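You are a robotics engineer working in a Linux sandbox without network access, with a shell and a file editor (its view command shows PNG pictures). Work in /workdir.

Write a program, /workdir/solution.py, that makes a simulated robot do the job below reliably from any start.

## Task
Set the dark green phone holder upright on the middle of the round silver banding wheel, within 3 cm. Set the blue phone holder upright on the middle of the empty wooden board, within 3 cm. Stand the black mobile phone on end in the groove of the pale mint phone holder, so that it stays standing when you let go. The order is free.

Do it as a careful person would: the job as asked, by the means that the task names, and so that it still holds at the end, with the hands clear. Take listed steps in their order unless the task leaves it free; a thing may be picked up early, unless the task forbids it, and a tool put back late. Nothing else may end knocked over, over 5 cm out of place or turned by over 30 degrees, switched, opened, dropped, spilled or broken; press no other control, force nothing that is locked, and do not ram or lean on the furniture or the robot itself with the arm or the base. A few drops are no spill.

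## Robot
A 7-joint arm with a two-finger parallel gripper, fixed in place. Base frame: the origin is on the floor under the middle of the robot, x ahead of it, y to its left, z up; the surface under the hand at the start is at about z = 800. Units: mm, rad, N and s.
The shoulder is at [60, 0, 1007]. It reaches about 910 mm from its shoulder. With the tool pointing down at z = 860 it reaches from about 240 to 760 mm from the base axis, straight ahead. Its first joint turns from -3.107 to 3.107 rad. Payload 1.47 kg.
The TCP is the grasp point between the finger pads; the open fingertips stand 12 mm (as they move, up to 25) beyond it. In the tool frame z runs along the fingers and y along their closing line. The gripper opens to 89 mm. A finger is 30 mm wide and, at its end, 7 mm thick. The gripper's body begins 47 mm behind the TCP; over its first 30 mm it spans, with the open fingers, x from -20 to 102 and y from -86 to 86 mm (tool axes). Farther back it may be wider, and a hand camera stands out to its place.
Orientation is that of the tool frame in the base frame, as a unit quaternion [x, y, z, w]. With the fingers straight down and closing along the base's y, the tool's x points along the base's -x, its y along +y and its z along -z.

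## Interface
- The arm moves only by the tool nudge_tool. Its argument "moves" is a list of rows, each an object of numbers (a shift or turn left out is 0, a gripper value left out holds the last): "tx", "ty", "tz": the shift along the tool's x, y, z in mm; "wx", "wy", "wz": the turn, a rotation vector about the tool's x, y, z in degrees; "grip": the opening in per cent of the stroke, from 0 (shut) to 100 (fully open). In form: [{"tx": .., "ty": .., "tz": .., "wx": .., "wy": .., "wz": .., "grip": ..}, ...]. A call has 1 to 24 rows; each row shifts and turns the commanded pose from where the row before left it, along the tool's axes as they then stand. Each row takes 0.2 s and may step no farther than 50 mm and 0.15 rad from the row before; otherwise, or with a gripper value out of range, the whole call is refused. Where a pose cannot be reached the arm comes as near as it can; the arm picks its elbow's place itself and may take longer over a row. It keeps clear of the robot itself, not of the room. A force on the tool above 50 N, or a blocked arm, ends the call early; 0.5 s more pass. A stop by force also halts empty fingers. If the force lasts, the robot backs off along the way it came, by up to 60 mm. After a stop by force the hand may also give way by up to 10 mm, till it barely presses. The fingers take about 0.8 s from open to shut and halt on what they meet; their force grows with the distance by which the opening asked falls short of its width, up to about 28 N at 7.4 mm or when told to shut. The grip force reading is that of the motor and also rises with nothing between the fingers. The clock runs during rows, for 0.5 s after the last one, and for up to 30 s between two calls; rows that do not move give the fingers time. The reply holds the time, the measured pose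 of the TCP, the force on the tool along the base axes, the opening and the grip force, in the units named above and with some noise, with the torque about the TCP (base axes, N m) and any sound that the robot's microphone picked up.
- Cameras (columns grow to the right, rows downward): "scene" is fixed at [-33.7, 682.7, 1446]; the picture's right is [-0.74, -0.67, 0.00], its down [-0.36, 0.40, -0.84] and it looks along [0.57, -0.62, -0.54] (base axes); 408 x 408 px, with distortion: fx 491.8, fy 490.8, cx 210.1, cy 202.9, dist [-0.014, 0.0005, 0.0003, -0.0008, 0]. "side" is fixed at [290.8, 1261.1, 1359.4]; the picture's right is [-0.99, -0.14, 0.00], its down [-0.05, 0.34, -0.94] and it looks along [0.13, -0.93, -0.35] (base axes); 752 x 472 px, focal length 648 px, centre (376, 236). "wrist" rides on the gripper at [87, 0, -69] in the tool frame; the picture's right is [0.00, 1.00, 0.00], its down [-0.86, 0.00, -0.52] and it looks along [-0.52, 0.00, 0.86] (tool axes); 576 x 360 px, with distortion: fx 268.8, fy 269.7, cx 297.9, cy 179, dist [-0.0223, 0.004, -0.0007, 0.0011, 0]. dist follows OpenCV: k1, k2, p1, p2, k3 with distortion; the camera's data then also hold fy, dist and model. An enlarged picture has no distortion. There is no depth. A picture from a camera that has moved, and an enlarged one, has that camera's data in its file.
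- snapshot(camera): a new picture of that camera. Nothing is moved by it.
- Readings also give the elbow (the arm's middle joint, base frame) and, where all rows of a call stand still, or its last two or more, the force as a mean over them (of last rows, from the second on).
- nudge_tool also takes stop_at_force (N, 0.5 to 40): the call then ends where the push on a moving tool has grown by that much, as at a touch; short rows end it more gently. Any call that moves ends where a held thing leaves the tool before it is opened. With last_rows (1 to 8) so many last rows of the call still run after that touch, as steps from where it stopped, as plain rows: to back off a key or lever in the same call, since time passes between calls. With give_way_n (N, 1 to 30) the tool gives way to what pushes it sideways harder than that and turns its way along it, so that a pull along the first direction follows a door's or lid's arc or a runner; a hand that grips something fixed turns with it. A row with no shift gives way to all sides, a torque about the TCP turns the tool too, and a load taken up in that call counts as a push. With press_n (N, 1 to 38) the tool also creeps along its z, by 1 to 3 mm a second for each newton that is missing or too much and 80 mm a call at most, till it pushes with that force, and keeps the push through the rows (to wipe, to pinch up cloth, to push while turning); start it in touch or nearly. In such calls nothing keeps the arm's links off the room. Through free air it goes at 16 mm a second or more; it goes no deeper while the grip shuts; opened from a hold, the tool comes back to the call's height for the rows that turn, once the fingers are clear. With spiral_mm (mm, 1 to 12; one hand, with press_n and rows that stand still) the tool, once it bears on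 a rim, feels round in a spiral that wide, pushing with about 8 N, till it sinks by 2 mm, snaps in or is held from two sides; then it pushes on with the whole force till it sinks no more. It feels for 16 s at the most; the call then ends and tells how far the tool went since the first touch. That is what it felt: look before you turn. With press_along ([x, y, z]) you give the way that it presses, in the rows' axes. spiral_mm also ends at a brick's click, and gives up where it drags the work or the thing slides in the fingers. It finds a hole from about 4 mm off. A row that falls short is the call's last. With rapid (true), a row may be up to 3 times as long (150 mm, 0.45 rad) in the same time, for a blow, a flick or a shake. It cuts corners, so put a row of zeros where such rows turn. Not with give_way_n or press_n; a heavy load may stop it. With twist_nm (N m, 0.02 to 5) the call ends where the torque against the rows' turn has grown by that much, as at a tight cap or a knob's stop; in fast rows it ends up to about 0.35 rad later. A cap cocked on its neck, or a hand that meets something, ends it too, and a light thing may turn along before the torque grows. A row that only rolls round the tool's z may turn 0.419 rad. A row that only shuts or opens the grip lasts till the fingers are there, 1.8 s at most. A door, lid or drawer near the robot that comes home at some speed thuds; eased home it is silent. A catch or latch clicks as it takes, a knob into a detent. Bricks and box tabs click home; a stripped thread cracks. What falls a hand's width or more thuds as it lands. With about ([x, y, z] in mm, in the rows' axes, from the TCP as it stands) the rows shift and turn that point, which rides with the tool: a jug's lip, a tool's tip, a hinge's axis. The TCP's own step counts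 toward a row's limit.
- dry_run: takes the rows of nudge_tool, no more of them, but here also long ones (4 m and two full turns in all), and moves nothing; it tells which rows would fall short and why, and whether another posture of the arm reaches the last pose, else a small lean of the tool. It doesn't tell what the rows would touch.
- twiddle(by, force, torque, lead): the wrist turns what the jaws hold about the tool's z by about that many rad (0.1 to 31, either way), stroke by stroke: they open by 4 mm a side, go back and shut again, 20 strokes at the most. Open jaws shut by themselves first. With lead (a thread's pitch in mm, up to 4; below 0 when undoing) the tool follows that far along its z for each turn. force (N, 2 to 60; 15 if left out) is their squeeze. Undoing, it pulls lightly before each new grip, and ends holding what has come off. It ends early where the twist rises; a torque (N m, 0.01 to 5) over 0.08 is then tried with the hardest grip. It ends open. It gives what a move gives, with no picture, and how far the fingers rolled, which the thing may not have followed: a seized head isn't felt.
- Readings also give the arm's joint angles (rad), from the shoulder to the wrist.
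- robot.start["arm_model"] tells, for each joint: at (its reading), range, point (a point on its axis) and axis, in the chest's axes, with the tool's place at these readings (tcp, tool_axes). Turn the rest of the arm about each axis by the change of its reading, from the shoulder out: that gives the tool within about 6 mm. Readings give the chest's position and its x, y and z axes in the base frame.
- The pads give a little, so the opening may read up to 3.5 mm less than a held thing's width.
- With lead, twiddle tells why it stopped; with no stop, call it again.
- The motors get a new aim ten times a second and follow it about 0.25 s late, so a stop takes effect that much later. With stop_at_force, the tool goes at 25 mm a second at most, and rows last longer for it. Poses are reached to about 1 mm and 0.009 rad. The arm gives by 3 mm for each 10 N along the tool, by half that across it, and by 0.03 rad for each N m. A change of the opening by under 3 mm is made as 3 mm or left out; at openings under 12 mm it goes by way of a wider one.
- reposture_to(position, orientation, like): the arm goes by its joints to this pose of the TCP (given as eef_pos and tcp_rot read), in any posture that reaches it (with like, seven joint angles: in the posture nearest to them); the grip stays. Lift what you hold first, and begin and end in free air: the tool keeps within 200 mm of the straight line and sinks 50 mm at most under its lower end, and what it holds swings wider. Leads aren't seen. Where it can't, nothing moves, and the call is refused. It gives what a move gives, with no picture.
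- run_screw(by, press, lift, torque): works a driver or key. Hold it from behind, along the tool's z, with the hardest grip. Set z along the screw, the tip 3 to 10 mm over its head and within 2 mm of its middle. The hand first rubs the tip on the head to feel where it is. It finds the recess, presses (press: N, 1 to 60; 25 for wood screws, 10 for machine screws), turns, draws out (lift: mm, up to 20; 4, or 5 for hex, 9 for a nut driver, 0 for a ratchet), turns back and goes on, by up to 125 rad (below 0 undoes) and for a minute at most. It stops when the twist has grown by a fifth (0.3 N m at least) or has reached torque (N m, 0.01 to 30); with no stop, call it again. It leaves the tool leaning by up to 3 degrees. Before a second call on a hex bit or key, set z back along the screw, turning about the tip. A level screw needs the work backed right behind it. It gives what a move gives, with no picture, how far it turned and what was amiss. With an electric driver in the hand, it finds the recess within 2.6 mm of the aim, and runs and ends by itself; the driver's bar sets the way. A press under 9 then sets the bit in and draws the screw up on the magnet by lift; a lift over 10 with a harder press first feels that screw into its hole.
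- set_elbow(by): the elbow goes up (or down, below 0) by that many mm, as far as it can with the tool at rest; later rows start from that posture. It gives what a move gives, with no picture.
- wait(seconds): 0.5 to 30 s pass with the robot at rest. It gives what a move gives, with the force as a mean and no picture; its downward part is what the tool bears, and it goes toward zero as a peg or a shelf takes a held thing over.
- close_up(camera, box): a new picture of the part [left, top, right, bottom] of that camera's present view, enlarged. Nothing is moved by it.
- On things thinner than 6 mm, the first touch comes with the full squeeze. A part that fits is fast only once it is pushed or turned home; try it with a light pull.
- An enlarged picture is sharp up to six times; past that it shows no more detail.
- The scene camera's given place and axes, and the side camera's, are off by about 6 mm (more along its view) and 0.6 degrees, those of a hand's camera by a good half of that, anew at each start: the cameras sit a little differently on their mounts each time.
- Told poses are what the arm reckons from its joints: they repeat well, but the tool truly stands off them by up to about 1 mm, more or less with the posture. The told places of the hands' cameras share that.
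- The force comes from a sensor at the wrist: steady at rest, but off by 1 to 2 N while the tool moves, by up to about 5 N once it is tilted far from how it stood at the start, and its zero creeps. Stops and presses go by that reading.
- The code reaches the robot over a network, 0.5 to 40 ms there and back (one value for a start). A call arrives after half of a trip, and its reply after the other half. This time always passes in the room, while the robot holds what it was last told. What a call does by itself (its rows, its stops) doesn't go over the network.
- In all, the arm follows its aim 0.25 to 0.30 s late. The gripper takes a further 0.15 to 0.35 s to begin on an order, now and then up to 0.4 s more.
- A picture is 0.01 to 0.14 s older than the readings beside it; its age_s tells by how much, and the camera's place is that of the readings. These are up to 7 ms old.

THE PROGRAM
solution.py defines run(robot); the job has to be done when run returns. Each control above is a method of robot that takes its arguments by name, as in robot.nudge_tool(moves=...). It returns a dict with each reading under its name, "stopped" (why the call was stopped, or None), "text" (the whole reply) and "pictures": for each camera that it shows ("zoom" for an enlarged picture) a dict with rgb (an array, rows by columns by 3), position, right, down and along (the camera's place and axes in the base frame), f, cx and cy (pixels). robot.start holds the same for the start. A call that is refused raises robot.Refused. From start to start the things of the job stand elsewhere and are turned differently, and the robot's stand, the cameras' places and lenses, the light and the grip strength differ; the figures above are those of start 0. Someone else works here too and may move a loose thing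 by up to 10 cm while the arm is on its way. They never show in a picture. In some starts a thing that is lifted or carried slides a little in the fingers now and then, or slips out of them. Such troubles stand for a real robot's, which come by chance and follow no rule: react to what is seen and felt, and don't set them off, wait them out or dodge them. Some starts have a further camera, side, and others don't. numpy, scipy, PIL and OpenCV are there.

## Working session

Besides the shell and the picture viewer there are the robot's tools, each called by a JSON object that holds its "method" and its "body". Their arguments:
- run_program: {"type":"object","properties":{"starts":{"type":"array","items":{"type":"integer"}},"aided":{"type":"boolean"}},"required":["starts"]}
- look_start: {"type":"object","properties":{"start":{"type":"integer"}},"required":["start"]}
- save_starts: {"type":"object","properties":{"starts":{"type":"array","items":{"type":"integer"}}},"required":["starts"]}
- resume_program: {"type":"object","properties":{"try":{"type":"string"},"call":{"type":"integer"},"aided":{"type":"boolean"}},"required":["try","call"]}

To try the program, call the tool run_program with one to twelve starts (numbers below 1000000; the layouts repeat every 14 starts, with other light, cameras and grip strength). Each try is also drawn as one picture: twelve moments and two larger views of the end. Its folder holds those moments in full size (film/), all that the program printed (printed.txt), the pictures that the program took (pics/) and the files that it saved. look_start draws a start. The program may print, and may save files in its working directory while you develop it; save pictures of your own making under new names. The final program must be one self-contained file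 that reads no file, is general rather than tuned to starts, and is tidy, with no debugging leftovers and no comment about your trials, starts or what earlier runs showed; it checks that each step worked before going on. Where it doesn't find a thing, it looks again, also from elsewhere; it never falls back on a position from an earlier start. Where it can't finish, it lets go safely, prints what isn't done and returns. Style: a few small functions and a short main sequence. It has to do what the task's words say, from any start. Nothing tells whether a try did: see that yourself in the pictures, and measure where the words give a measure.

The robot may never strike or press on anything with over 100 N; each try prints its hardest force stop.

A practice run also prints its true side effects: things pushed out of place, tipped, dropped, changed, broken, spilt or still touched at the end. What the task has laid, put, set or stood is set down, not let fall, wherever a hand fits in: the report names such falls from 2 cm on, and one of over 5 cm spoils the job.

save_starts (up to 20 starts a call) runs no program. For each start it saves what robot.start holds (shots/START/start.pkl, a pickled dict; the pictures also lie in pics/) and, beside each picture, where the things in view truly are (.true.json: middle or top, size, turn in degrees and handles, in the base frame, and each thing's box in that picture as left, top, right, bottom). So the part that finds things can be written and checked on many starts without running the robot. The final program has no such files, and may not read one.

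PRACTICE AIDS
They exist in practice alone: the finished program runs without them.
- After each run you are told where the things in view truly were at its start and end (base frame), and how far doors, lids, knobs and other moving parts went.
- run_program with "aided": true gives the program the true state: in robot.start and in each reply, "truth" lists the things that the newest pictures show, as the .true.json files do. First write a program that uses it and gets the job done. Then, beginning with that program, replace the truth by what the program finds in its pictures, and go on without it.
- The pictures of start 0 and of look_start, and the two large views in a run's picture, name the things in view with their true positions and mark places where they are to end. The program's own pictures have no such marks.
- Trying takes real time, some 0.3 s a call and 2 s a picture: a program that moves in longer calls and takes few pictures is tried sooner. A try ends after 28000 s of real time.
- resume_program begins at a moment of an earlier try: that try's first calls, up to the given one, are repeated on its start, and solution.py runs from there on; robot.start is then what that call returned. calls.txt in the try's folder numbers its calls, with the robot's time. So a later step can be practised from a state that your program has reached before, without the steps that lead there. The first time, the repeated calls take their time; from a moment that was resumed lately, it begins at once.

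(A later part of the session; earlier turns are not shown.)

```bash
cd /workdir; cat dev/p3.py
```

```text
# ---------------------------------------------------------------- pictures

# Straight edges of an open finger's outline, in the tool frame.
FINGER_EDGES = [((-10, 44.4, 10.3), (10, 44.4, 10.1)), ((-14.1, 44.4, -22), (-14.1, 44.4, 5)),
                ((15.5, 51.4, -3), (15.4, 51.4, 6)), ((17.2, 51.4, -26), (16.9, 51.4, -12)),
                ((14.7, 47.5, 10.5), (14.7, 50.5, 10.5))]

# Ranges of colours_of(), less the table's own colour.
COLOURS = {
    "table": [(-0.25, 0.15), (-0.50, 0.30), (-3.0, 0.4)],
    "wheel": [(0.17, 0.35), (0.25, 0.50), (-0.1, 3.0)],
    "board": [(0.05, 0.21), (0.03, 0.29), (0.2, 1.6)],
    "lime": [(0.20, 1.20), (-3.0, -0.05), (0.0, 3.0)],
    "mint": [(0.34, 0.70), (0.00, 0.40), (-0.6, 3.0)],
    "green": [(0.33, 1.50), (-0.20, 0.38), (-3.0, 0.25)],
    "blue": [(0.28, 1.20), (0.50, 1.30), (-3.0, 0.45)],
    "cards": [(0.62, 1.40), (0.28, 0.68), (0.05, 1.2)],
    "black": [(0.15, 3.00), (0.25, 1.20), (-3.0, -0.35)],
}

# Which parts of each thing show which colour. The phone's screen shows teal cards.
CARDS = [slab(72, 60, 10.5, 10.5, x=-12.5)]
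LOOKS = {name: [(name, parts)] for name, parts in SHAPES.items()}
LOOKS["phone"] = [("cards", CARDS), ("black", [slab(50, 70, 10.5, 10.5, x=50), slab(25, 70, 10.5, 10.5, x=-62.5)])]

GOOD_MATCH = 0.42
CELL = 4.0
AREA = np.stack(np.meshgrid(np.arange(100, 1100, CELL), np.arange(-600, 700, CELL)), -1)


def colours_of(rgb):
    """Green over red, blue over green, and brightness, as logarithms."""
    red, green, blue = np.log(cv2.GaussianBlur(np.float32(rgb), (0, 0), 0.7) + 6).transpose(2, 0, 1)
    return np.dstack([green - red, blue - green, green])


def grown(mask, by):
    """A mask grown by so many pixels, or shrunk."""
    disc = cv2.getStructuringElement(cv2.MORPH_ELLIPSE, (2 * abs(by) + 1,) * 2)
    return (cv2.dilate if by > 0 else cv2.erode)(mask, disc)


class View:
    """A camera without distortion, the pixels that nothing hides and the colours seen."""

    def __init__(self, lens, pose, free=None, colours=None):
        self.lens, self.pose, self.free, self.colours = lens, pose, free, colours

    def project(self, points):
        seen = (points - self.pose[:3, 3]) @ (self.pose[:3, :3] @ self.lens.T)
        return np.clip(seen[..., :2] / np.maximum(seen[..., 2:], 1.0), -1500, 1500)

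    def outline(self, parts, pose):
        """The pixels that convex parts at a pose cover."""
        mask = np.zeros(self.free.shape, np.uint8)
        for part in parts:
            corners = np.int32(np.rint(16 * self.project(apply(pose, part))))
            cv2.fillConvexPoly(mask, cv2.convexHull(corners), 1, shift=4)
        return mask

    def sample(self, image, points):
        """The image's values where a grid of points appears; 0 outside."""
        return cv2.remap(np.float32(image), np.float32(self.project(points)), None, cv2.INTER_LINEAR)

    def likeness(self, colour):
        low, high = np.float32(COLOURS[colour]).T
        margin = np.minimum(self.colours - low, high - self.colours) / np.float32([0.06, 0.08, 0.25])
        return np.clip(0.5 + margin.min(-1), 0, 1)

    def without(self, parts, pose):
        """The view less what the parts hide."""
        return View(self.lens, self.pose, self.free & ~grown(self.outline(parts, pose), 3), self.colours)

    def around(self, name, pose, size=300):
        """The part of the view around a thing, brought to a fixed size."""
        pixels = np.clip(self.project(apply(pose, np.vstack(SHAPES[name]))), 0, self.free.shape[::-1])
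        scale = 0.65 * size / max(np.ptp(pixels, axis=0).max(), 20.0)
        warp = np.c_[scale * np.eye(2), size / 2 - scale * (pixels.min(0) + pixels.max(0)) / 2]
        free, colours = (cv2.warpAffine(image, warp, (size, size)) for image in (self.free, self.colours))
        return View(np.vstack([warp, [0, 0, 1]]) @ self.lens, self.pose, free, colours)

    def shows(self, name, pose):
        """Whether most of the thing's upper side is in view."""
        camera = np.linalg.solve(pose, self.pose[:, 3])[:3]
        share = self.sample(self.free, apply(pose, solid(name, 20.0))[None]).mean()
        return share > 0.5 and camera[2] > 0.4 * np.linalg.norm(camera)


def overhead(corner, shape):
    """A view from far above with one pixel for each cell, the first at the corner's x and y."""
    return View(np.diag([1e7 / CELL, 1e7 / CELL, 1]), frame(*corner, -1e7), np.ones(shape))


def undistorted(picture):
    lens = np.array([[picture["f"], 0, picture["cx"]], [0, picture["fy"], picture["cy"]], [0, 0, 1]])
    pose = np.eye(4)
    pose[:3] = np.transpose([picture[key] for key in ("right", "down", "along", "position")])
    rgb = cv2.undistort(picture["rgb"], lens, np.array(picture["dist"], float))
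    return View(lens, pose, np.pad(np.ones(np.subtract(rgb.shape[:2], 6), np.uint8), 3), colours_of(rgb))


def mount_error(views, given):
    """How far the camera sits off its given place on the hand, from the outline of the open fingers."""
    red = np.max([view.colours[..., 2] - view.colours[..., 0] for view in views], 0)
    red = cv2.resize(red, None, fx=3, fy=3, interpolation=cv2.INTER_CUBIC)
    dark = np.uint8(red < np.percentile(red[len(red) * 2 // 3:], [10, 50]).mean())
    distance = (cv2.distanceTransform(1 - dark, cv2.DIST_L2, 0) - cv2.distanceTransform(dark, cv2.DIST_L2, 0)) / 3
    edges = np.vstack([np.linspace(a, b, 8) for a, b in FINGER_EDGES])
    edges = np.vstack([edges, edges * [1, -1, 1]])

    def misfit(error):
        pixels = View(views[0].lens, nudged(given, error)).project(edges)
        return np.r_[map_coordinates(distance, 3 * pixels.T[::-1] + 1, order=1, mode="nearest"),
                     error[:3] / 3.5, error[3:] / 0.12]

    guesses = np.c_[grid([-5, 0, 5], [-5, 0, 5]), np.zeros((9, 4))]
    fits = [least_squares(misfit, guess, loss="soft_l1", x_scale=[1, 1, 1, 0.1, 0.1, 0.1]) for guess in guesses]
    return min(fits, key=lambda result: result.cost).x


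# ---------------------------------------------------------------- finding things

def search(views, name, ground, vacant):
    """Roughly where on the ground, in the vacant cells, the thing's colours and size are best found."""
    points = np.dstack([AREA, ground + 0.8 * top_of(name)])
    seen = np.maximum(sum(view.sample(view.free, points) for view in views), 0.5)
    maps = {colour: sum(view.sample(view.likeness(colour) * view.free, points) for view in views) / seen * vacant
            for colour, _ in LOOKS[name]}
    half = int(np.hypot(*np.vstack(SHAPES[name])[:, :2].T).max() / CELL) + 6
    stencil, found = overhead([-half * CELL] * 2, [2 * half + 1] * 2), []
    for yaw in np.arange(0, {"wheel": 1, "phone": 360}.get(name, 180), 7.5):
        whole, score = stencil.outline(SHAPES[name], frame(yaw=yaw)), 1.0
        ring = grown(whole, 4) - whole
        for colour, parts in LOOKS[name]:
            inside = stencil.outline(parts, frame(yaw=yaw))
            score = np.minimum(score, cv2.filter2D(maps[colour], -1, inside / inside.sum() - ring / ring.sum()))
        best = np.unravel_index(score.argmax(), score.shape)
        found.append((score[best], *AREA[best], ground[best], yaw))
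    return frame(*max(found)[1:])


def belonging(view, mask):
    """For each pixel, from 1 to -1: whether its colour is rather found inside the mask or around it."""
    bins = np.int32(np.clip((view.colours - [-0.5, -0.8, -2.8]) / [0.04, 0.05, 0.14], 0, 39))
    index, shares = np.ravel_multi_index(bins.transpose(2, 0, 1), (40, 40, 40)), []
    for region in (grown(mask, -4), grown(mask, 30) - grown(mask, 4)):
        counts = np.bincount(index[region & view.free > 0], minlength=40 ** 3).reshape(40, 40, 40)
        shares.append(gaussian_filter(counts / max(1, counts.sum()), 1.2).ravel())
    return np.float32((shares[0] - shares[1]) / (shares[0] + shares[1] + 1e-6))[index] * view.free


def fit(views, name, guesses, axes, pivot):
    """The pose near one of the guesses whose outline fits best; it changes along these axes of the pivot."""
    def improved(guess, maps, size):
        def moved(change):
            return nudged(pivot, change @ np.eye(6)[axes]) @ np.linalg.solve(pivot, guess)

        def misfit(change):
            pose = moved(change)
            return -sum(np.vdot(view.outline(parts, pose), weights) for view, parts, weights in maps)

        options = {"initial_simplex": size * np.eye(len(axes) + 1)[:, 1:], "xatol": size / 20, "fatol": np.inf}
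        result = minimize(misfit, np.zeros(len(axes)), method="Nelder-Mead", options=options)
        return result.fun, moved(result.x)

    maps = [(view, parts, (view.likeness(colour) - 0.35) * view.free) for view in views for colour, parts in LOOKS[name]]
    for size in (6.0, 3.0, 1.5):
        ranked = sorted((improved(guess, maps, size) for guess in guesses), key=lambda result: result[0])
        guesses = [pose for _, pose in ranked]
        maps = [(view, parts, belonging(view, view.outline(parts, guesses[0])))
                for view in views for parts in [SHAPES[name]] + [CARDS] * (name == "phone")]
    return guesses[0]


def match(views, name, pose):
    """Up to 1: how well the views show the thing's colours at a pose, and none of them around it."""
    scores = []
    for colour, parts in LOOKS[name]:
        sums = np.zeros((2, 2))
        for view in views:
            whole = view.outline(SHAPES[name], pose)
            regions = np.stack([view.outline(parts, pose), grown(whole, 24) - grown(whole, 4)]) * view.free
            sums += np.c_[(regions * view.likeness(colour)).sum((1, 2)), regions.sum((1, 2))]
        inside, outside = sums[:, 0] / np.maximum(sums[:, 1], 1)
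        scores.append(inside - outside)
    return min(scores)


def refined(views, name, guess, turns=(0,)):
    """The exact pose of a thing that stands near the guess, at one of these turns; None if it doesn't."""
    views = [view.around(name, guess) for view in views if view.shows(name, guess)]
    guesses = [guess @ frame(yaw=turn) for turn in (turns if name in HOLDERS else (0,))]
    pose = fit(views, name, guesses, [0, 1] if name == "wheel" else [0, 1, 5], frame(*guess[:3, 3]))
    return pose if match(views, name, pose) > GOOD_MATCH else None


def clutter(views, poses):
    """Points that fill whatever else is on the table, each cell up to where the views agree best."""
    images, levels, spreads, filled = [], np.arange(7.0, 130.0, 5.0), [], []
    for view in views:
        known = sum(grown(view.outline(SHAPES[name], pose), 3) for name, pose in poses.items())
        images.append(np.dstack([view.colours, (1 - view.likeness("table")) * (known == 0)]))
    for level in levels:
        points = np.dstack([AREA, np.full(AREA.shape[:2], TABLE + level)])
        seen = np.array([view.sample(view.free, points) > 0.99 for view in views])[..., None]
        values = np.array([view.sample(image, points) for view, image in zip(views, images)])
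        count = seen.sum(0)[..., 0]
        mean = (values * seen).sum(0) / np.maximum(count, 1)[..., None]
        spread = np.where(count > 1, np.abs((values - mean) * seen).sum((0, 3)) / np.maximum(count - 1, 1), 1)
        spreads.append(cv2.GaussianBlur(np.minimum(spread, 1), (0, 0), 2.5) + level / 2000)
        filled.append((count > 1) & (np.where(seen, values, 1)[..., 3].min(0) > 0.5))
    filled = np.cumprod([cv2.medianBlur(np.uint8(layer), 3) for layer in filled], 0)
    tops = cv2.dilate(levels[np.argmin(spreads, 0)] * filled[0], np.ones((7, 7)))
    layer, row, column = np.nonzero(filled * (levels[:, None, None] <= tops))
    return np.c_[AREA[row, column], TABLE + levels[layer] + 3]


def resting_poses(mint):
    """The phone's poses when it leans in the groove on either end."""
    return [mint @ frame(GROOVE_X + 4, 0, GROOVE_FLOOR + 2, 180, 90 - REST_LEAN) @ np.linalg.inv(foot) for foot in FEET]


# Tool poses (x, y, heading, tilt) for an overview, and further ones for when a thing is missing.
STATIONS = [(400, -100, 0, 10), (560, -250, 90, 25), (600, 0, 90, 31),
            (600, 230, 90, 31), (560, 400, 90, 31), (620, 150, 0, 42)]
MORE_STATIONS = [(600, -200, 0, 42), (420, -380, 0, 25), (400, 100, 0, 25), (420, 380, 0, 25), (600, 380, 0, 45)]


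class World:
    """What the hand camera has shown of the things on the table."""

    def __init__(self, arm):
        self.arm, self.poses, self.clutter, self.phone_stands = arm, {}, None, False
        self.mount_error = self.table_colour = None

    def shoot(self, pose=None):
        """A picture from the given pose of the tool or from here, and the tool's pose."""
        if pose is not None:
            self.arm.travel(pose)
        self.arm.rest()
        return undistorted(self.arm.robot.snapshot(camera="wrist")["pictures"]["wrist"]), self.arm.pose

    def calibrate(self, shots):
        views = [view for view, _ in shots]
        self.mount_error = mount_error(views, np.mean([np.linalg.solve(tool, view.pose) for view, tool in shots], 0))
        self.table_colour = np.median([view.colours[:200] for view in views], (0, 1, 2))

    def corrected(self, view, tool):
        """The view from the camera's true place, less the fingers and the table's colour."""
        view = View(view.lens, nudged(view.pose, self.mount_error), view.free, view.colours - self.table_colour)
        finger = finger_points(self.arm.opening)
        return view.without([finger, finger * [1, -1, 1]], tool)

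    def view(self, pose=None):
        return self.corrected(*self.shoot(pose))

    def pose(self, name):
        if name not in self.poses:
            raise Setback(f"the {TITLES[name]} is not to be seen")
        return self.poses[name]

    def ground_for(self, name):
        """For each cell: how high the thing would stand there, and whether there is room for it."""
        ground, vacant = np.full(AREA.shape[:2], TABLE), np.ones(AREA.shape[:2], bool)
        for other, pose in self.poses.items():
            covered = overhead(AREA[0, 0], ground.shape).outline(SHAPES[other], pose) > 0
            if other not in BASES:
                vacant &= ~covered
            elif name not in BASES:
                ground[covered] += top_of(other)
        return ground, vacant | (name in BASES)

    def locate(self, name, views):
        """Finds a thing where it was, else anywhere in the views; forgets it if they don't show it."""
        last = self.poses.pop(name, None)
        pose = None if last is None else refined(views, name, last, (0, 90, 270))
        if pose is None:
            pose = refined(views, name, search(views, name, *self.ground_for(name)), (0, 90, 180, 270))
        if pose is not None:
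            self.poses[name] = pose
        return pose is not None

    def locate_standing_phone(self, views):
        for rest in resting_poses(self.poses["mint"]) if "mint" in self.poses else []:
            pose = refined(views, "phone", rest)
            if pose is not None and np.all(np.less(apart(pose, rest), (15, 15))):
                self.poses["phone"] = pose
                return True
        if self.phone_stands:
            self.poses.pop("phone", None)
        return False

    def survey(self):
        """Finds all things from above, and looks from more places if one is missing."""
        shots, before_mint = [], []
        if "mint" in self.poses:
            before_mint = [(*apply(self.poses["mint"], [[140, 0, 0]])[0, :2], yaw_of(self.poses["mint"]) + 180, 42)]
        for stations in (before_mint + STATIONS, MORE_STATIONS):
            shots += [self.shoot(tool_frame(x, y, TABLE + 320, heading, tilt)) for x, y, heading, tilt in stations]
            if self.mount_error is None:
                self.calibrate(shots)
            views = [self.corrected(*shot) for shot in shots]
            self.phone_stands = self.locate_standing_phone(views)
            for name in SHAPES:
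                if not (self.phone_stands and name in ("phone", "mint")):
                    self.locate(name, views)
            if set(SHAPES) - set(self.poses) <= {"lime"}:
                break
        self.clutter = cKDTree(clutter(views, self.poses), balanced_tree=False)

    def stays_put(self, name):
        """Looks for a thing from here, and from above if need be; tells whether it is where it was."""
        last = self.pose(name)
        if self.locate(name, [self.view()]):
            return np.all(np.less(apart(last, self.poses[name]), (7, 7)))
        self.survey()
        return False

    def obstacles(self, names):
        return cKDTree(np.vstack([apply(self.poses[name], solid(name)) for name in names]), balanced_tree=False)
```

```bash
cd /workdir; cat dev/p4.py dev/p5.py dev/harness.py
```

```text
# ---------------------------------------------------------------- planning

# tool: the tool's pose in the thing's frame; opening: before the fingers shut; width: after
Grip = namedtuple("Grip", "tool opening width cost")
# pivot: the frame in the thing that is to end at place (x, y, z, yaw, pitch), coming down by drop
Goal = namedtuple("Goal", "pivot place turn drop cost")
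Plan = namedtuple("Plan", "grip goal posture lift")


def low_grip(x, heading, tilt, gap, opening, width, cost):
    """A grip centred on x whose lowest fingertip corner ends gap above the ground."""
    lean = np.radians(tilt)
    back = 8 * np.sin(lean) * np.array([np.cos(np.radians(heading)), np.sin(np.radians(heading))])
    height = gap + fingertip(width) * np.cos(lean) + 16 * abs(np.sin(lean))
    return Grip(tool_frame(x - back[0], -back[1], height, heading, tilt), opening, width, cost)


def holder_grips(name):
    """By the ends of the rolls, across the big roll, or across both rolls."""
    big, small, _ = SHAPES[name]
    length, span, girth = np.ptp(big[:, 1]) + 1, small[:, 0].max() - big[:, 0].min(), np.ptp(big[:, 0])
    middle = big[:, 0].mean()
    kinds = [(middle + 10, 0, 3, OPEN, length, 0), (middle + 10, 0, 14, OPEN, length, 22),
             (middle, 90, 9, girth + 10, girth, 25)]
    if span < OPEN - 10:
        kinds.append((0, 90, 3, OPEN, span, 6))
    return [low_grip(x, heading + flip, tilt, gap, opening, width, cost + abs(tilt) / 4)
            for x, heading, gap, opening, width, cost in kinds
            for flip in (0, 180) for tilt in (0, 12, 24, 34, 42, 48, 54, 60)]


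def phone_grips():
    """By the long sides, clear of the buttons, and tilted so that the hand stays up when the phone stands."""
    return [low_grip(x, heading, tilt, 1.3, OPEN, PHONE_WIDTH, abs(tilt) / 2)
            for heading, tilt, x in ((0, -9, -14), (0, -15, -14), (0, -22, -15), (180, 45, -6), (180, 52, -6),
                                     (180, -15, -9), (180, -22, -9), (0, 45, -7), (0, 52, -7))]


def holder_goals(world, name, base):
    """The middle of the base's top, at any turn."""
    x, y, z = world.pose(base)[:3, 3] + [0, 0, top_of(base)]
    yaw = yaw_of(world.pose(name))
    return [Goal(np.eye(4), (x, y, z, yaw + turn, 0), turn, 32, abs(turn) / 60) for turn in range(-180, 181, 30)]


def phone_goals(world, name, base):
    """One end in the groove and the screen towards the small roll; rather the top end up."""
    x, y, z = apply(world.pose(base), [[GROOVE_X, 0, GROOVE_FLOOR]])[0]
    goals = []
    for foot, cost in zip(FEET, (0, 40)):
        yaw = yaw_of(world.pose(name) @ foot)
        turn = wrap(yaw_of(world.pose(base)) + 180 - yaw)
        goals += [Goal(foot, (x, y, z, yaw + way, 90 - INSERT_LEAN), way, 60, cost + abs(way) / 60)
                  for way in (turn, turn - np.copysign(360, turn))]
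    return goals


def goal_pose(goal, up, pitch):
    """The thing's pose at a height over its goal and at a pitch."""
    x, y, z, yaw, _ = goal.place
    return frame(x, y, z + up, yaw, pitch) @ np.linalg.inv(goal.pivot)


def carry_path(pose, goal, lift):
    """Poses of the thing: 2 up, 20 across, 6 tipping it up and 3 down."""
    up, pitch = max(goal.drop, pose[2, 3] + lift - goal.place[2]), goal.place[4]
    first, last = [*pose[:2, 3], pose[2, 3] + lift, 0], [*goal_pose(goal, up, 0)[:3, 3], goal.turn]
    x, y, z, turn = np.linspace(first, last, 21)[1:].T
    return np.concatenate([raised(pose, np.array([lift / 2, lift])), frame(x, y, z, yaw_of(pose) + turn),
                           goal_pose(goal, up, np.linspace(0, pitch, 7)[1:]),
                           goal_pose(goal, np.linspace(up, 0, 4)[1:], pitch)])


def crowding(free, least, plenty):
    """Cost of a clearance: nothing from plenty on, and no go under least."""
    return np.where(free < least, np.inf, 25 * np.clip((plenty - free) / (plenty - least), 0, 1) ** 2)


def nearness(points, obstacles, least, plenty):
    """Cost of how near each plan's points come to the obstacles."""
    distance, low = np.full(points.shape[:-1], float(plenty)), points[..., 2] < obstacles.maxes[2] + plenty
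    distance[low] = obstacles.query(points[low], distance_upper_bound=plenty)[0]
    return crowding(distance.reshape(len(points), -1).min(1), least, plenty)


def tightness(points, things, world, least, plenty):
    """The same for the known things and the clutter; that is less sure, so it bars no plan."""
    return nearness(points, things, least, plenty) + np.minimum(nearness(points, world.clutter, least, plenty), 35)


def strain(model, postures, miss, things, world):
    """Cost of postures that are nearly stretched out, near a joint's limit, or low with the forearm."""
    tool, points, _ = model.forward(postures.reshape(-1, 7))
    reach = np.linalg.norm(points[:, 4] - points[:, 1], axis=1).reshape(len(postures), -1).max(1)
    longest = np.linalg.norm(np.diff(model.points[[1, 3, 4]], axis=0), axis=1).sum()
    room = np.minimum(postures - model.limits[0], model.limits[1] - postures).min((1, 2))
    chain = [points[:, 3], points[:, 4], apply(tool, [[0, 0, -247]])[:, 0], apply(tool, [[0, 0, -140]])[:, 0]]
    axis = np.concatenate([np.linspace(a, b, count, axis=1) for a, b, count in zip(chain, chain[1:], (8, 2, 4))], 1)
    axis = axis.reshape(len(postures), -1, 3)
    return (np.where(miss > 3, np.inf, 0) + crowding(longest - reach, 0.5, 15) + crowding(room, 0.1, 0.5)
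            + tightness(axis, things, world, 53, 78) + crowding(axis[..., 2].min(1) - TABLE, 53, 78))


def usable_grips(model, world, name, grips, things):
    """The best grips that can be reached from above: cost, grip, posture over it and at it."""
    tools = [world.pose(name) @ grip.tool for grip in grips]
    paths = np.array([[hover(tool)] + [raised(tool, height) for height in (top_of(name) + 8, 10, 0)] for tool in tools])
    postures, miss = model.follow(paths, model.posture(paths[:, 0])[0])
    hands = apply(paths, np.array([hand_points(grip.opening) for grip in grips])[:, None])
    costs = (strain(model, postures, miss, things, world) + [grip.cost for grip in grips]
             + tightness(hands, things, world, 2, 10) + nearness(hands, world.obstacles([name]), 2, 5)
             + crowding(hands[..., 2].min((1, 2)) - TABLE, 0, 1))
    return [(costs[i], grips[i], postures[i, 0], postures[i, -1]) for i in np.argsort(costs)[:6] if costs[i] < np.inf]


def make_plan(model, world, name, grips, goals):
    """The best way to grip the thing and to carry it, as low as is safe, to one of the goals."""
    things = world.obstacles(set(world.poses) - {name})
    options = [(cost + goal.cost + lift / 8, at, Plan(grip, goal, over, lift))
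               for cost, grip, over, at in usable_grips(model, world, name, grips, things)
               for goal in goals for lift in (34, 48, 66, 90, 130)]
    if not options:
        raise Setback(f"there is no room or reach to grip the {TITLES[name]}")
    costs, starts, plans = zip(*options)
    carried = np.array([carry_path(world.pose(name), plan.goal, plan.lift) for plan in plans])
    paths = carried @ np.array([plan.grip.tool for plan in plans])[:, None]
    hands = apply(paths[:, 2:], np.array([hand_points(plan.grip.opening) for plan in plans])[:, None])
    costs = (strain(model, *model.follow(paths, np.array(starts)), things, world) + costs
             + tightness(hands, things, world, 3, 20) + crowding(hands[..., 2].min((1, 2)) - TABLE, 3, 20)
             + tightness(apply(carried[:, 2:28], solid(name, 30.0)), things, world, 8, 26))
    if costs.min() == np.inf:
        raise Setback(f"there is no free way for the {TITLES[name]}")
    return plans[np.argmin(costs)]


# ---------------------------------------------------------------- handling

class Load:
    """A thing in the fingers: how it sits there, and the way that it has come."""

    def __init__(self, arm, world, name, grip):
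        self.arm, self.world, self.name, self.grip = arm, world, name, grip
        self.seat, self.trail = grip.tool, [world.poses.pop(name)]

    def pose(self):
        return self.arm.pose @ np.linalg.inv(self.seat)

    def check(self):
        """Sees how the thing sits now, as it may slide; returns the view past it."""
        view = self.world.view()
        views = [view.around(self.name, self.pose())]
        pose = fit(views, self.name, [self.pose()], [0, 2, 4], self.arm.pose)
        if abs(self.arm.opening - self.grip.width) > 8 or match(views, self.name, pose) < GOOD_MATCH:
            raise Setback(f"the {TITLES[self.name]} has slipped")
        self.seat = np.linalg.solve(pose, self.arm.pose)
        return view.without(SHAPES[self.name], pose)

    def lift(self, poses):
        self.arm.move(*poses @ self.seat, step=9.0)
        self.trail.append(poses[-1])
        self.check()
        if np.any(np.greater(apart(self.seat, self.grip.tool), (2 + top_of(self.name) / 3, 15))):
            raise Setback(f"the {TITLES[self.name]} has slid in the fingers")

    def carry(self, poses):
        """Takes the thing through the poses, with a check after each stretch."""
        corners, stretch = np.vstack(SHAPES[self.name]), []
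        for count, pose in enumerate(poses, 1):
            stretch.append(pose)
            if count == len(poses) or np.abs(apply(pose, corners) - apply(self.trail[-1], corners)).max() > 110:
                self.arm.move(*np.array(self.trail[-1:] + stretch) @ self.seat, step=25.0)
                self.trail, stretch = self.trail + stretch, []
                self.check()

    def confirm(self, base):
        """Makes sure that what the thing is to go on has stayed where it was."""
        last = self.world.pose(base)
        views = [self.check().around(base, last)]
        best = match(views, base, fit(views, base, [last], [0, 1], frame(*last[:3, 3])))
        if match(views, base, last) < max(0.3, best - 0.2):
            raise Setback(f"the {TITLES[base]} is no longer where it was")

    def lower(self, pose):
        """Sets the thing down on a pose by feel."""
        height = max(self.pose()[2, 3] - pose[2, 3], 12)
        self.arm.settle(raised(pose, height) @ self.seat)
        touched = self.arm.feel_down(height - 10, step=3.0, force=5.0) or self.arm.feel_down(20)
        self.check()
        if not touched or abs(self.pose()[2, 3] - pose[2, 3]) > 8 or apart(self.pose(), pose)[1] > 15:
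            raise Setback(f"the {TITLES[self.name]} has not come to rest where it should")

    def put_back(self):
        origin = self.trail[0]
        self.carry(self.trail[-2:0:-1])
        self.lower(origin)


def pick(arm, world, name, base, grips, goals):
    """Goes down to a thing, with a look at it from two heights, grips it and returns the plan for it."""
    for _ in range(6):
        plan = make_plan(arm.model, world, name, grips, goals(world, name, base))
        arm.travel(hover(world.pose(name) @ plan.grip.tool), plan.posture)
        if world.stays_put(name):
            arm.grip(plan.grip.opening)
            arm.move(raised(world.pose(name) @ plan.grip.tool, top_of(name) + 8), step=20.0)
            if world.stays_put(name):
                break
    else:
        raise Setback(f"the {TITLES[name]} is never where it was last seen")
    tool = world.pose(name) @ plan.grip.tool
    arm.settle(raised(tool, top_of(name) + 8))
    arm.move(tool, step=5.0, stop_at_force=5.0)
    arm.settle(tool)
    arm.grip(0)
    if abs(arm.opening - plan.grip.width) > 5:
        raise Setback(f"the fingers have shut to {arm.opening:.0f} mm on the {TITLES[name]}")
    return plan


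def bring(arm, world, name, base, grips, goals):
    """Picks a thing up and lowers it on its base; if that goes wrong, takes it back."""
    plan = pick(arm, world, name, base, grips, goals)
    path = carry_path(world.pose(name), plan.goal, plan.lift)
    load = Load(arm, world, name, plan.grip)
    try:
        load.lift(path[:2])
        load.carry(path[2:28 if plan.goal.place[4] else 22])
        load.confirm(base)
        load.lower(path[-1])
    except Setback:
        arm.rest()
        if arm.holds():
            load.put_back()
        raise
    return load


def let_go(arm):
    """Lowers what the fingers may still hold till it is borne, frees it and lifts the open hand clear."""
    arm.rest()
    if arm.holds():
        arm.feel_down(150, step=1.5)
        arm.grip(arm.opening + 13)
    arm.rise()
    arm.grip(OPEN)


# ---------------------------------------------------------------- the job

def set_holder(arm, world, name, base):
    load = bring(arm, world, name, base, holder_grips(name), holder_goals)
    arm.grip(load.grip.opening)


def stand_phone(arm, world, name, base):
    """Lowers the phone into the groove nearly upright, leans it back on the big roll and lets go."""
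    x, y = world.pose(base)[:2, 3]
    over = tool_frame(x, y, TABLE + 140, yaw_of(world.poses.pop(base)) + 180, 31) @ frame(-33, 0, -20)
    if not world.locate(base, [world.view(over)]):
        raise Setback(f"the {TITLES[base]} is no longer where it was")
    bring(arm, world, name, base, phone_grips(), phone_goals)
    hinge = world.pose(base) @ frame(GROOVE_X, 0, GROOVE_FLOOR + 10)
    leaning = hinge @ frame(pitch=np.linspace(0, RELEASE_LEAN - INSERT_LEAN, 9)) @ np.linalg.inv(hinge)
    arm.move(*leaning @ raised(arm.pose, 2), step=3.0)
    if arm.force[2] < 0:
        arm.feel_down(6)
    arm.grip(OPEN)
    arm.move(arm.pose @ frame(z=-60), step=10.0)


def is_done(world, name, base):
    if name == "phone":
        return world.phone_stands
    if name not in world.poses or base not in world.poses:
        return False
    offset = world.poses[name][:3, 3] - world.poses[base][:3, 3]
    return np.hypot(*offset[:2]) < 18 and abs(offset[2] - top_of(base)) < 3


STEPS = [(set_holder, "green", "wheel"), (set_holder, "blue", "board"), (stand_phone, "phone", "mint")]
MOST_TRIES = 9


def run(robot):
    arm = Arm(robot)
    world = World(arm)
    undone, tries = STEPS, dict.fromkeys(STEPS, 0)
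    for _ in range(len(STEPS) * MOST_TRIES + 1):
        try:
            let_go(arm)
            world.survey()
            undone = [step for step in STEPS if not is_done(world, *step[1:])]
            step = min(undone, key=lambda step: tries[step] // 3, default=None)
            if step is None or tries[step] == MOST_TRIES:
                break
            tries[step] += 1
            step[0](arm, world, *step[1:])
        except (Setback, robot.Refused) as reason:
            print(f"Setback: {reason}")
    else:
        let_go(arm)
    for _, name, base in undone:
        print(f"Not done: the {TITLES[name]} is not on the {TITLES[base]}.")
    if not undone:
        print("Done: both holders are in place and the phone stands in the groove.")


import pickle as _pickle, traceback as _tb, time as _time
_EV=[]
class _Spy:
    def __init__(s,robot): s._r=robot; s.start=robot.start; s.Refused=robot.Refused; s.log=[]; s.calls=[]; s.last=robot.start; s.n=0
    def __getattr__(s,name):
        f=getattr(s._r,name)
        def call(**kw):
            s.n+=1
            try: rep=f(**kw)
            except s._r.Refused as e:
                print('  refused',s.n,name,e); raise
            if 'eef_pos' in rep: s.last=rep
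            if rep.get('stopped') and 'stop_at_force' not in kw: print('  stopped',s.n,rep['stopped'][:60])
            s.calls.append(dict(n=s.n,name=name,kw=kw,rep={k:v for k,v in rep.items() if k!='pictures'}))
            if name in('snapshot','close_up'):
                p=dict(list(rep['pictures'].values())[0])
                s.log.append(dict(n=s.n,kw=kw,pic=p,truth=rep.get('truth'),read={k:s.last[k] for k in('eef_pos','tcp_rot','grip_width','clock')}))
            return rep
        return call
_run=run; _spy=None
def _ev(*a): _EV.append((_spy.n,round(_spy.last['clock'],1))+a)
def _p(P): return None if P is None else [*np.round(P[:3,3],1).tolist(),round(float(yaw_of(P)),1),round(float(np.degrees(np.arcsin(np.clip(P[2,0],-1,1)))),1)]
_match=match; _M=[0]
def match(*a):
    _M[0]=round(float(_match(*a)),2); _M.append(_M[0]); return _M[0]
_locate=World.locate
def _l(s,name,views):
    r=_locate(s,name,views); _ev('locate',name,len(views),_p(s.poses.get(name)),_M[0]); return r
World.locate=_l
_lsp=World.locate_standing_phone
def _l2(s,views):
    r=_lsp(s,views); _ev('standing',r,_p(s.poses.get('phone')),_M[0]); return r
World.locate_standing_phone=_l2
_mp=make_plan
def make_plan(model,world,name,grips,goals):
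    t=_time.process_time(); p=_mp(model,world,name,grips,goals); T=p.grip.tool
    _ev('plan',name,'at',np.round(T[:3,3]).tolist(),'head',round(yaw_of(T)),'tilt',round(np.degrees(np.arcsin(T[2,0]))),'turn',round(p.goal.turn),'lift',p.lift,'cpu',round(_time.process_time()-t,1)); return p
_ck=Load.check
def _c(s):
    try: return _ck(s)
    finally:
        d=np.linalg.solve(s.seat,s.grip.tool)
        _ev('check',s.name,_p(s.pose()),'slide',np.round(d[[0,2],3],1).tolist(),round(apart(s.seat,s.grip.tool)[1],1),_M[0],s.arm.opening,_spy.last['finger_force'],'Fz',s.arm.force[2].item())
Load.check=_c
_cf=Load.confirm
def _c2(s,base):
    try: return _cf(s,base)
    finally: _ev('confirm',base,_M[-2:])
Load.confirm=_c2
_init=Setback.__init__
def _i(s,m): _init(s,m); _ev('SETBACK',m)
Setback.__init__=_i
def run(robot):
    global _spy
    _spy=spy=_Spy(robot)
    try: _run(spy)
    finally:
        _pickle.dump(dict(start=robot.start,log=spy.log,calls=spy.calls),open('log.pkl','wb'))
        open('events.txt','w').write('\n'.join(' '.join(map(str,e)) for e in _EV)+'\n')
```

```bash
cd /workdir; for s in 5 8; do echo == $s; cut -c1-150 runs/007_start$s/events.txt | grep -v "locate\|standing"; done; du -sh runs; df -h . | tail -1; nproc
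```

```text
== 5
20 22.2 plan green at [-16.0, 0.0, 21.0] head 0 tilt 0 turn 0 lift 90 cpu 1.1
35 48.0 check green [693.4, -21.2, 889.4, 112.7, 1.8] slide [-0.3, 0.8] 1.6 0.9 73.2 23.7 Fz -1.1
38 52.4 check green [660.1, -140.7, 891.5, 113.3, -0.1] slide [-0.9, 0.8] 1.3 0.93 73.2 22.7 Fz -1.0
41 55.9 check green [637.8, -221.2, 891.9, 112.7, 0.7] slide [-0.9, 1.1] 2.2 0.94 73.2 23.3 Fz -1.1
43 57.0 check green [637.8, -221.1, 891.8, 112.7, 0.4] slide [-0.8, 1.1] 1.9 0.94 73.2 23.1 Fz -1.0
43 57.0 confirm wheel [0.92, 0.91]
48 64.6 check green [638.8, -221.1, 860.0, 112.1, 0.6] slide [-0.7, 1.5] 2.4 0.95 73.2 22.5 Fz 0.5
73 93.6 plan blue at [-12.0, 0.0, 23.0] head 0 tilt 12 turn 90 lift 34 cpu 5.6
88 119.7 check blue [600.5, 183.3, 834.9, 40.4, 1.6] slide [0.0, -0.7] 1.7 0.92 74.0 22.7 Fz -1.4
91 123.2 check blue [501.9, 94.2, 836.4, 71.2, -0.4] slide [-0.9, -0.3] 1.7 0.93 74.0 23.6 Fz -1.3
94 126.5 check blue [403.9, 5.0, 835.7, 103.3, -2.1] slide [0.3, 4.4] 0.9 0.93 74.0 22.6 Fz -1.3
97 129.6 check blue [320.4, -73.0, 844.3, 130.1, -0.1] slide [-0.4, 5.1] 0.8 0.92 74.0 22.4 Fz -1.1
99 130.8 check blue [320.2, -72.7, 844.2, 130.1, 0.6] slide [-0.3, 5.2] 0.2 0.93 74.0 23.4 Fz -1.2
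99 130.8 confirm board [0.85, 0.81]
105 138.7 check blue [319.3, -72.5, 812.7, 130.0, 1.3] slide [-0.7, 4.9] 1.1 0.92 74.0 23.1 Fz 0.0
134 176.2 plan phone at [-13.0, 0.0, 20.0] head 0 tilt -9 turn 125 lift 66 cpu 0.8
150 196.6 check phone [621.1, 326.3, 864.9, -34.9, -0.0] slide [0.7, 0.4] 0.2 0.83 77.2 23.4 Fz -2.1
151 201.2 SETBACK a move was stopped: stopped in row 17: the held thing left the tool; the commanded pose is now the measured one
181 242.1 plan phone at [-13.0, 0.0, 20.0] head 0 tilt -9 turn 84 lift 66 cpu 0.7
199 263.1 check phone [544.2, 344.3, 865.3, 6.2, -0.1] slide [1.3, -0.2] 0.1 0.83 77.2 23.3 Fz -2.0
202 267.4 check phone [477.4, 359.4, 862.4, 52.7, -0.6] slide [0.6, 0.2] 0.3 0.83 77.2 22.6 Fz -2.1
205 273.6 check phone [426.0, 343.6, 928.3, 91.3, 57.6] slide [0.5, -0.4] 0.2 0.83 77.2 22.7 Fz -2.0
208 276.8 check phone [427.3, 310.0, 942.6, 91.9, 86.1] slide [0.4, -0.0] 0.0 0.85 77.2 22.9 Fz -1.9
210 278.0 check phone [427.4, 310.1, 942.7, 91.2, 86.2] slide [0.6, 0.2] 0.1 0.85 77.2 23.0 Fz -1.9
210 278.0 confirm mint [0.9, 0.9]
215 287.1 check phone [427.4, 308.6, 882.7, 90.3, 85.4] slide [0.5, -1.0] 0.8 0.82 77.2 23.0 Fz 0.2
== 8
20 20.0 plan green at [-16.0, 0.0, 21.0] head 180 tilt 0 turn 0 lift 90 cpu 1.1
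34 44.8 SETBACK a move was stopped: stopped in row 11: the held thing left the tool; the commanded pose is now the measured one
59 73.1 plan green at [-14.0, -0.0, 24.0] head 180 tilt 12 turn -30 lift 66 cpu 1.0
72 94.2 check green [744.6, 75.0, 865.4, 179.2, 5.1] slide [-0.8, 1.6] 5.3 0.84 73.2 27.3 Fz -0.6
75 97.8 check green [701.4, -35.0, 874.5, 166.1, -9.1] slide [-2.6, 2.4] 3.8 0.82 73.2 27.4 Fz -1.2
78 101.7 check green [652.0, -146.1, 887.7, 152.3, -2.0] slide [-1.9, 4.4] 5.7 0.82 73.2 27.1 Fz -0.2
81 103.9 check green [639.5, -168.5, 892.3, 149.3, 0.4] slide [-2.1, 3.5] 5.2 0.8 73.2 27.2 Fz -0.5
83 105.0 check green [639.7, -168.6, 892.7, 149.4, 0.2] slide [-1.9, 3.1] 5.5 0.79 73.2 27.5 Fz -0.7
83 105.0 confirm wheel [0.96, 0.96]
89 113.5 check green [639.7, -168.8, 857.8, 149.5, 0.5] slide [-2.0, 2.8] 4.8 0.79 73.2 27.3 Fz 0.5
114 141.2 plan blue at [-10.0, 0.0, 20.0] head 0 tilt 0 turn 0 lift 34 cpu 7.0
127 169.3 check blue [621.9, 380.9, 833.3, -55.3, 1.0] slide [-1.1, 0.2] 0.9 0.94 73.9 28.2 Fz -0.7
130 172.9 check blue [504.2, 258.8, 837.5, -55.8, -2.1] slide [-1.0, 0.8] 1.3 0.85 73.9 27.7 Fz -1.1
133 176.6 check blue [386.7, 134.7, 843.4, -55.3, 0.6] slide [-2.0, 1.1] 0.4 0.93 73.9 28.0 Fz -0.5
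136 178.9 check blue [359.7, 107.3, 844.2, -55.3, 0.6] slide [-1.9, 0.8] 0.1 0.91 73.9 27.3 Fz -0.8
138 180.0 check blue [359.7, 107.4, 844.2, -55.3, 0.4] slide [-1.9, 0.9] 0.3 0.91 73.9 27.7 Fz -0.8
138 180.0 confirm board [0.95, 0.94]
142 186.0 check blue [360.9, 107.5, 812.6, -55.3, 0.9] slide [-1.9, 1.3] 0.0 0.91 73.9 27.3 Fz 0.7
171 225.9 plan phone at [-13.0, 0.0, 20.0] head 0 tilt -9 turn -70 lift 66 cpu 1.0
185 242.4 check phone [587.3, 200.5, 864.4, 160.1, 0.0] slide [-1.7, 1.1] 0.2 0.85 76.8 27.5 Fz -1.5
188 245.9 check phone [530.5, 280.6, 864.7, 135.7, 0.1] slide [-2.0, 1.2] 0.1 0.86 76.8 28.0 Fz -1.5
191 249.5 check phone [468.1, 370.4, 862.4, 108.1, -0.0] slide [-1.4, 0.9] 0.3 0.85 76.8 28.1 Fz -1.5
194 254.8 check phone [430.1, 396.2, 927.8, 89.1, 57.7] slide [-2.1, 0.3] 0.4 0.85 76.8 27.6 Fz -1.7
197 257.9 check phone [429.8, 360.6, 943.2, 95.0, 85.3] slide [-1.9, 0.4] 0.1 0.85 76.8 28.2 Fz -1.6
199 259.0 check phone [429.6, 360.7, 943.2, 95.5, 85.8] slide [-1.9, 0.7] 0.3 0.86 76.8 27.9 Fz -1.6
199 259.0 confirm mint [0.96, 0.96]
203 267.2 check phone [430.1, 360.6, 882.6, 93.8, 85.6] slide [-1.6, 0.3] 0.0 0.87 76.8 27.2 Fz 1.0
1.4G	runs
/dev/vda        252G  2.8G   79G   4% /
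2
```

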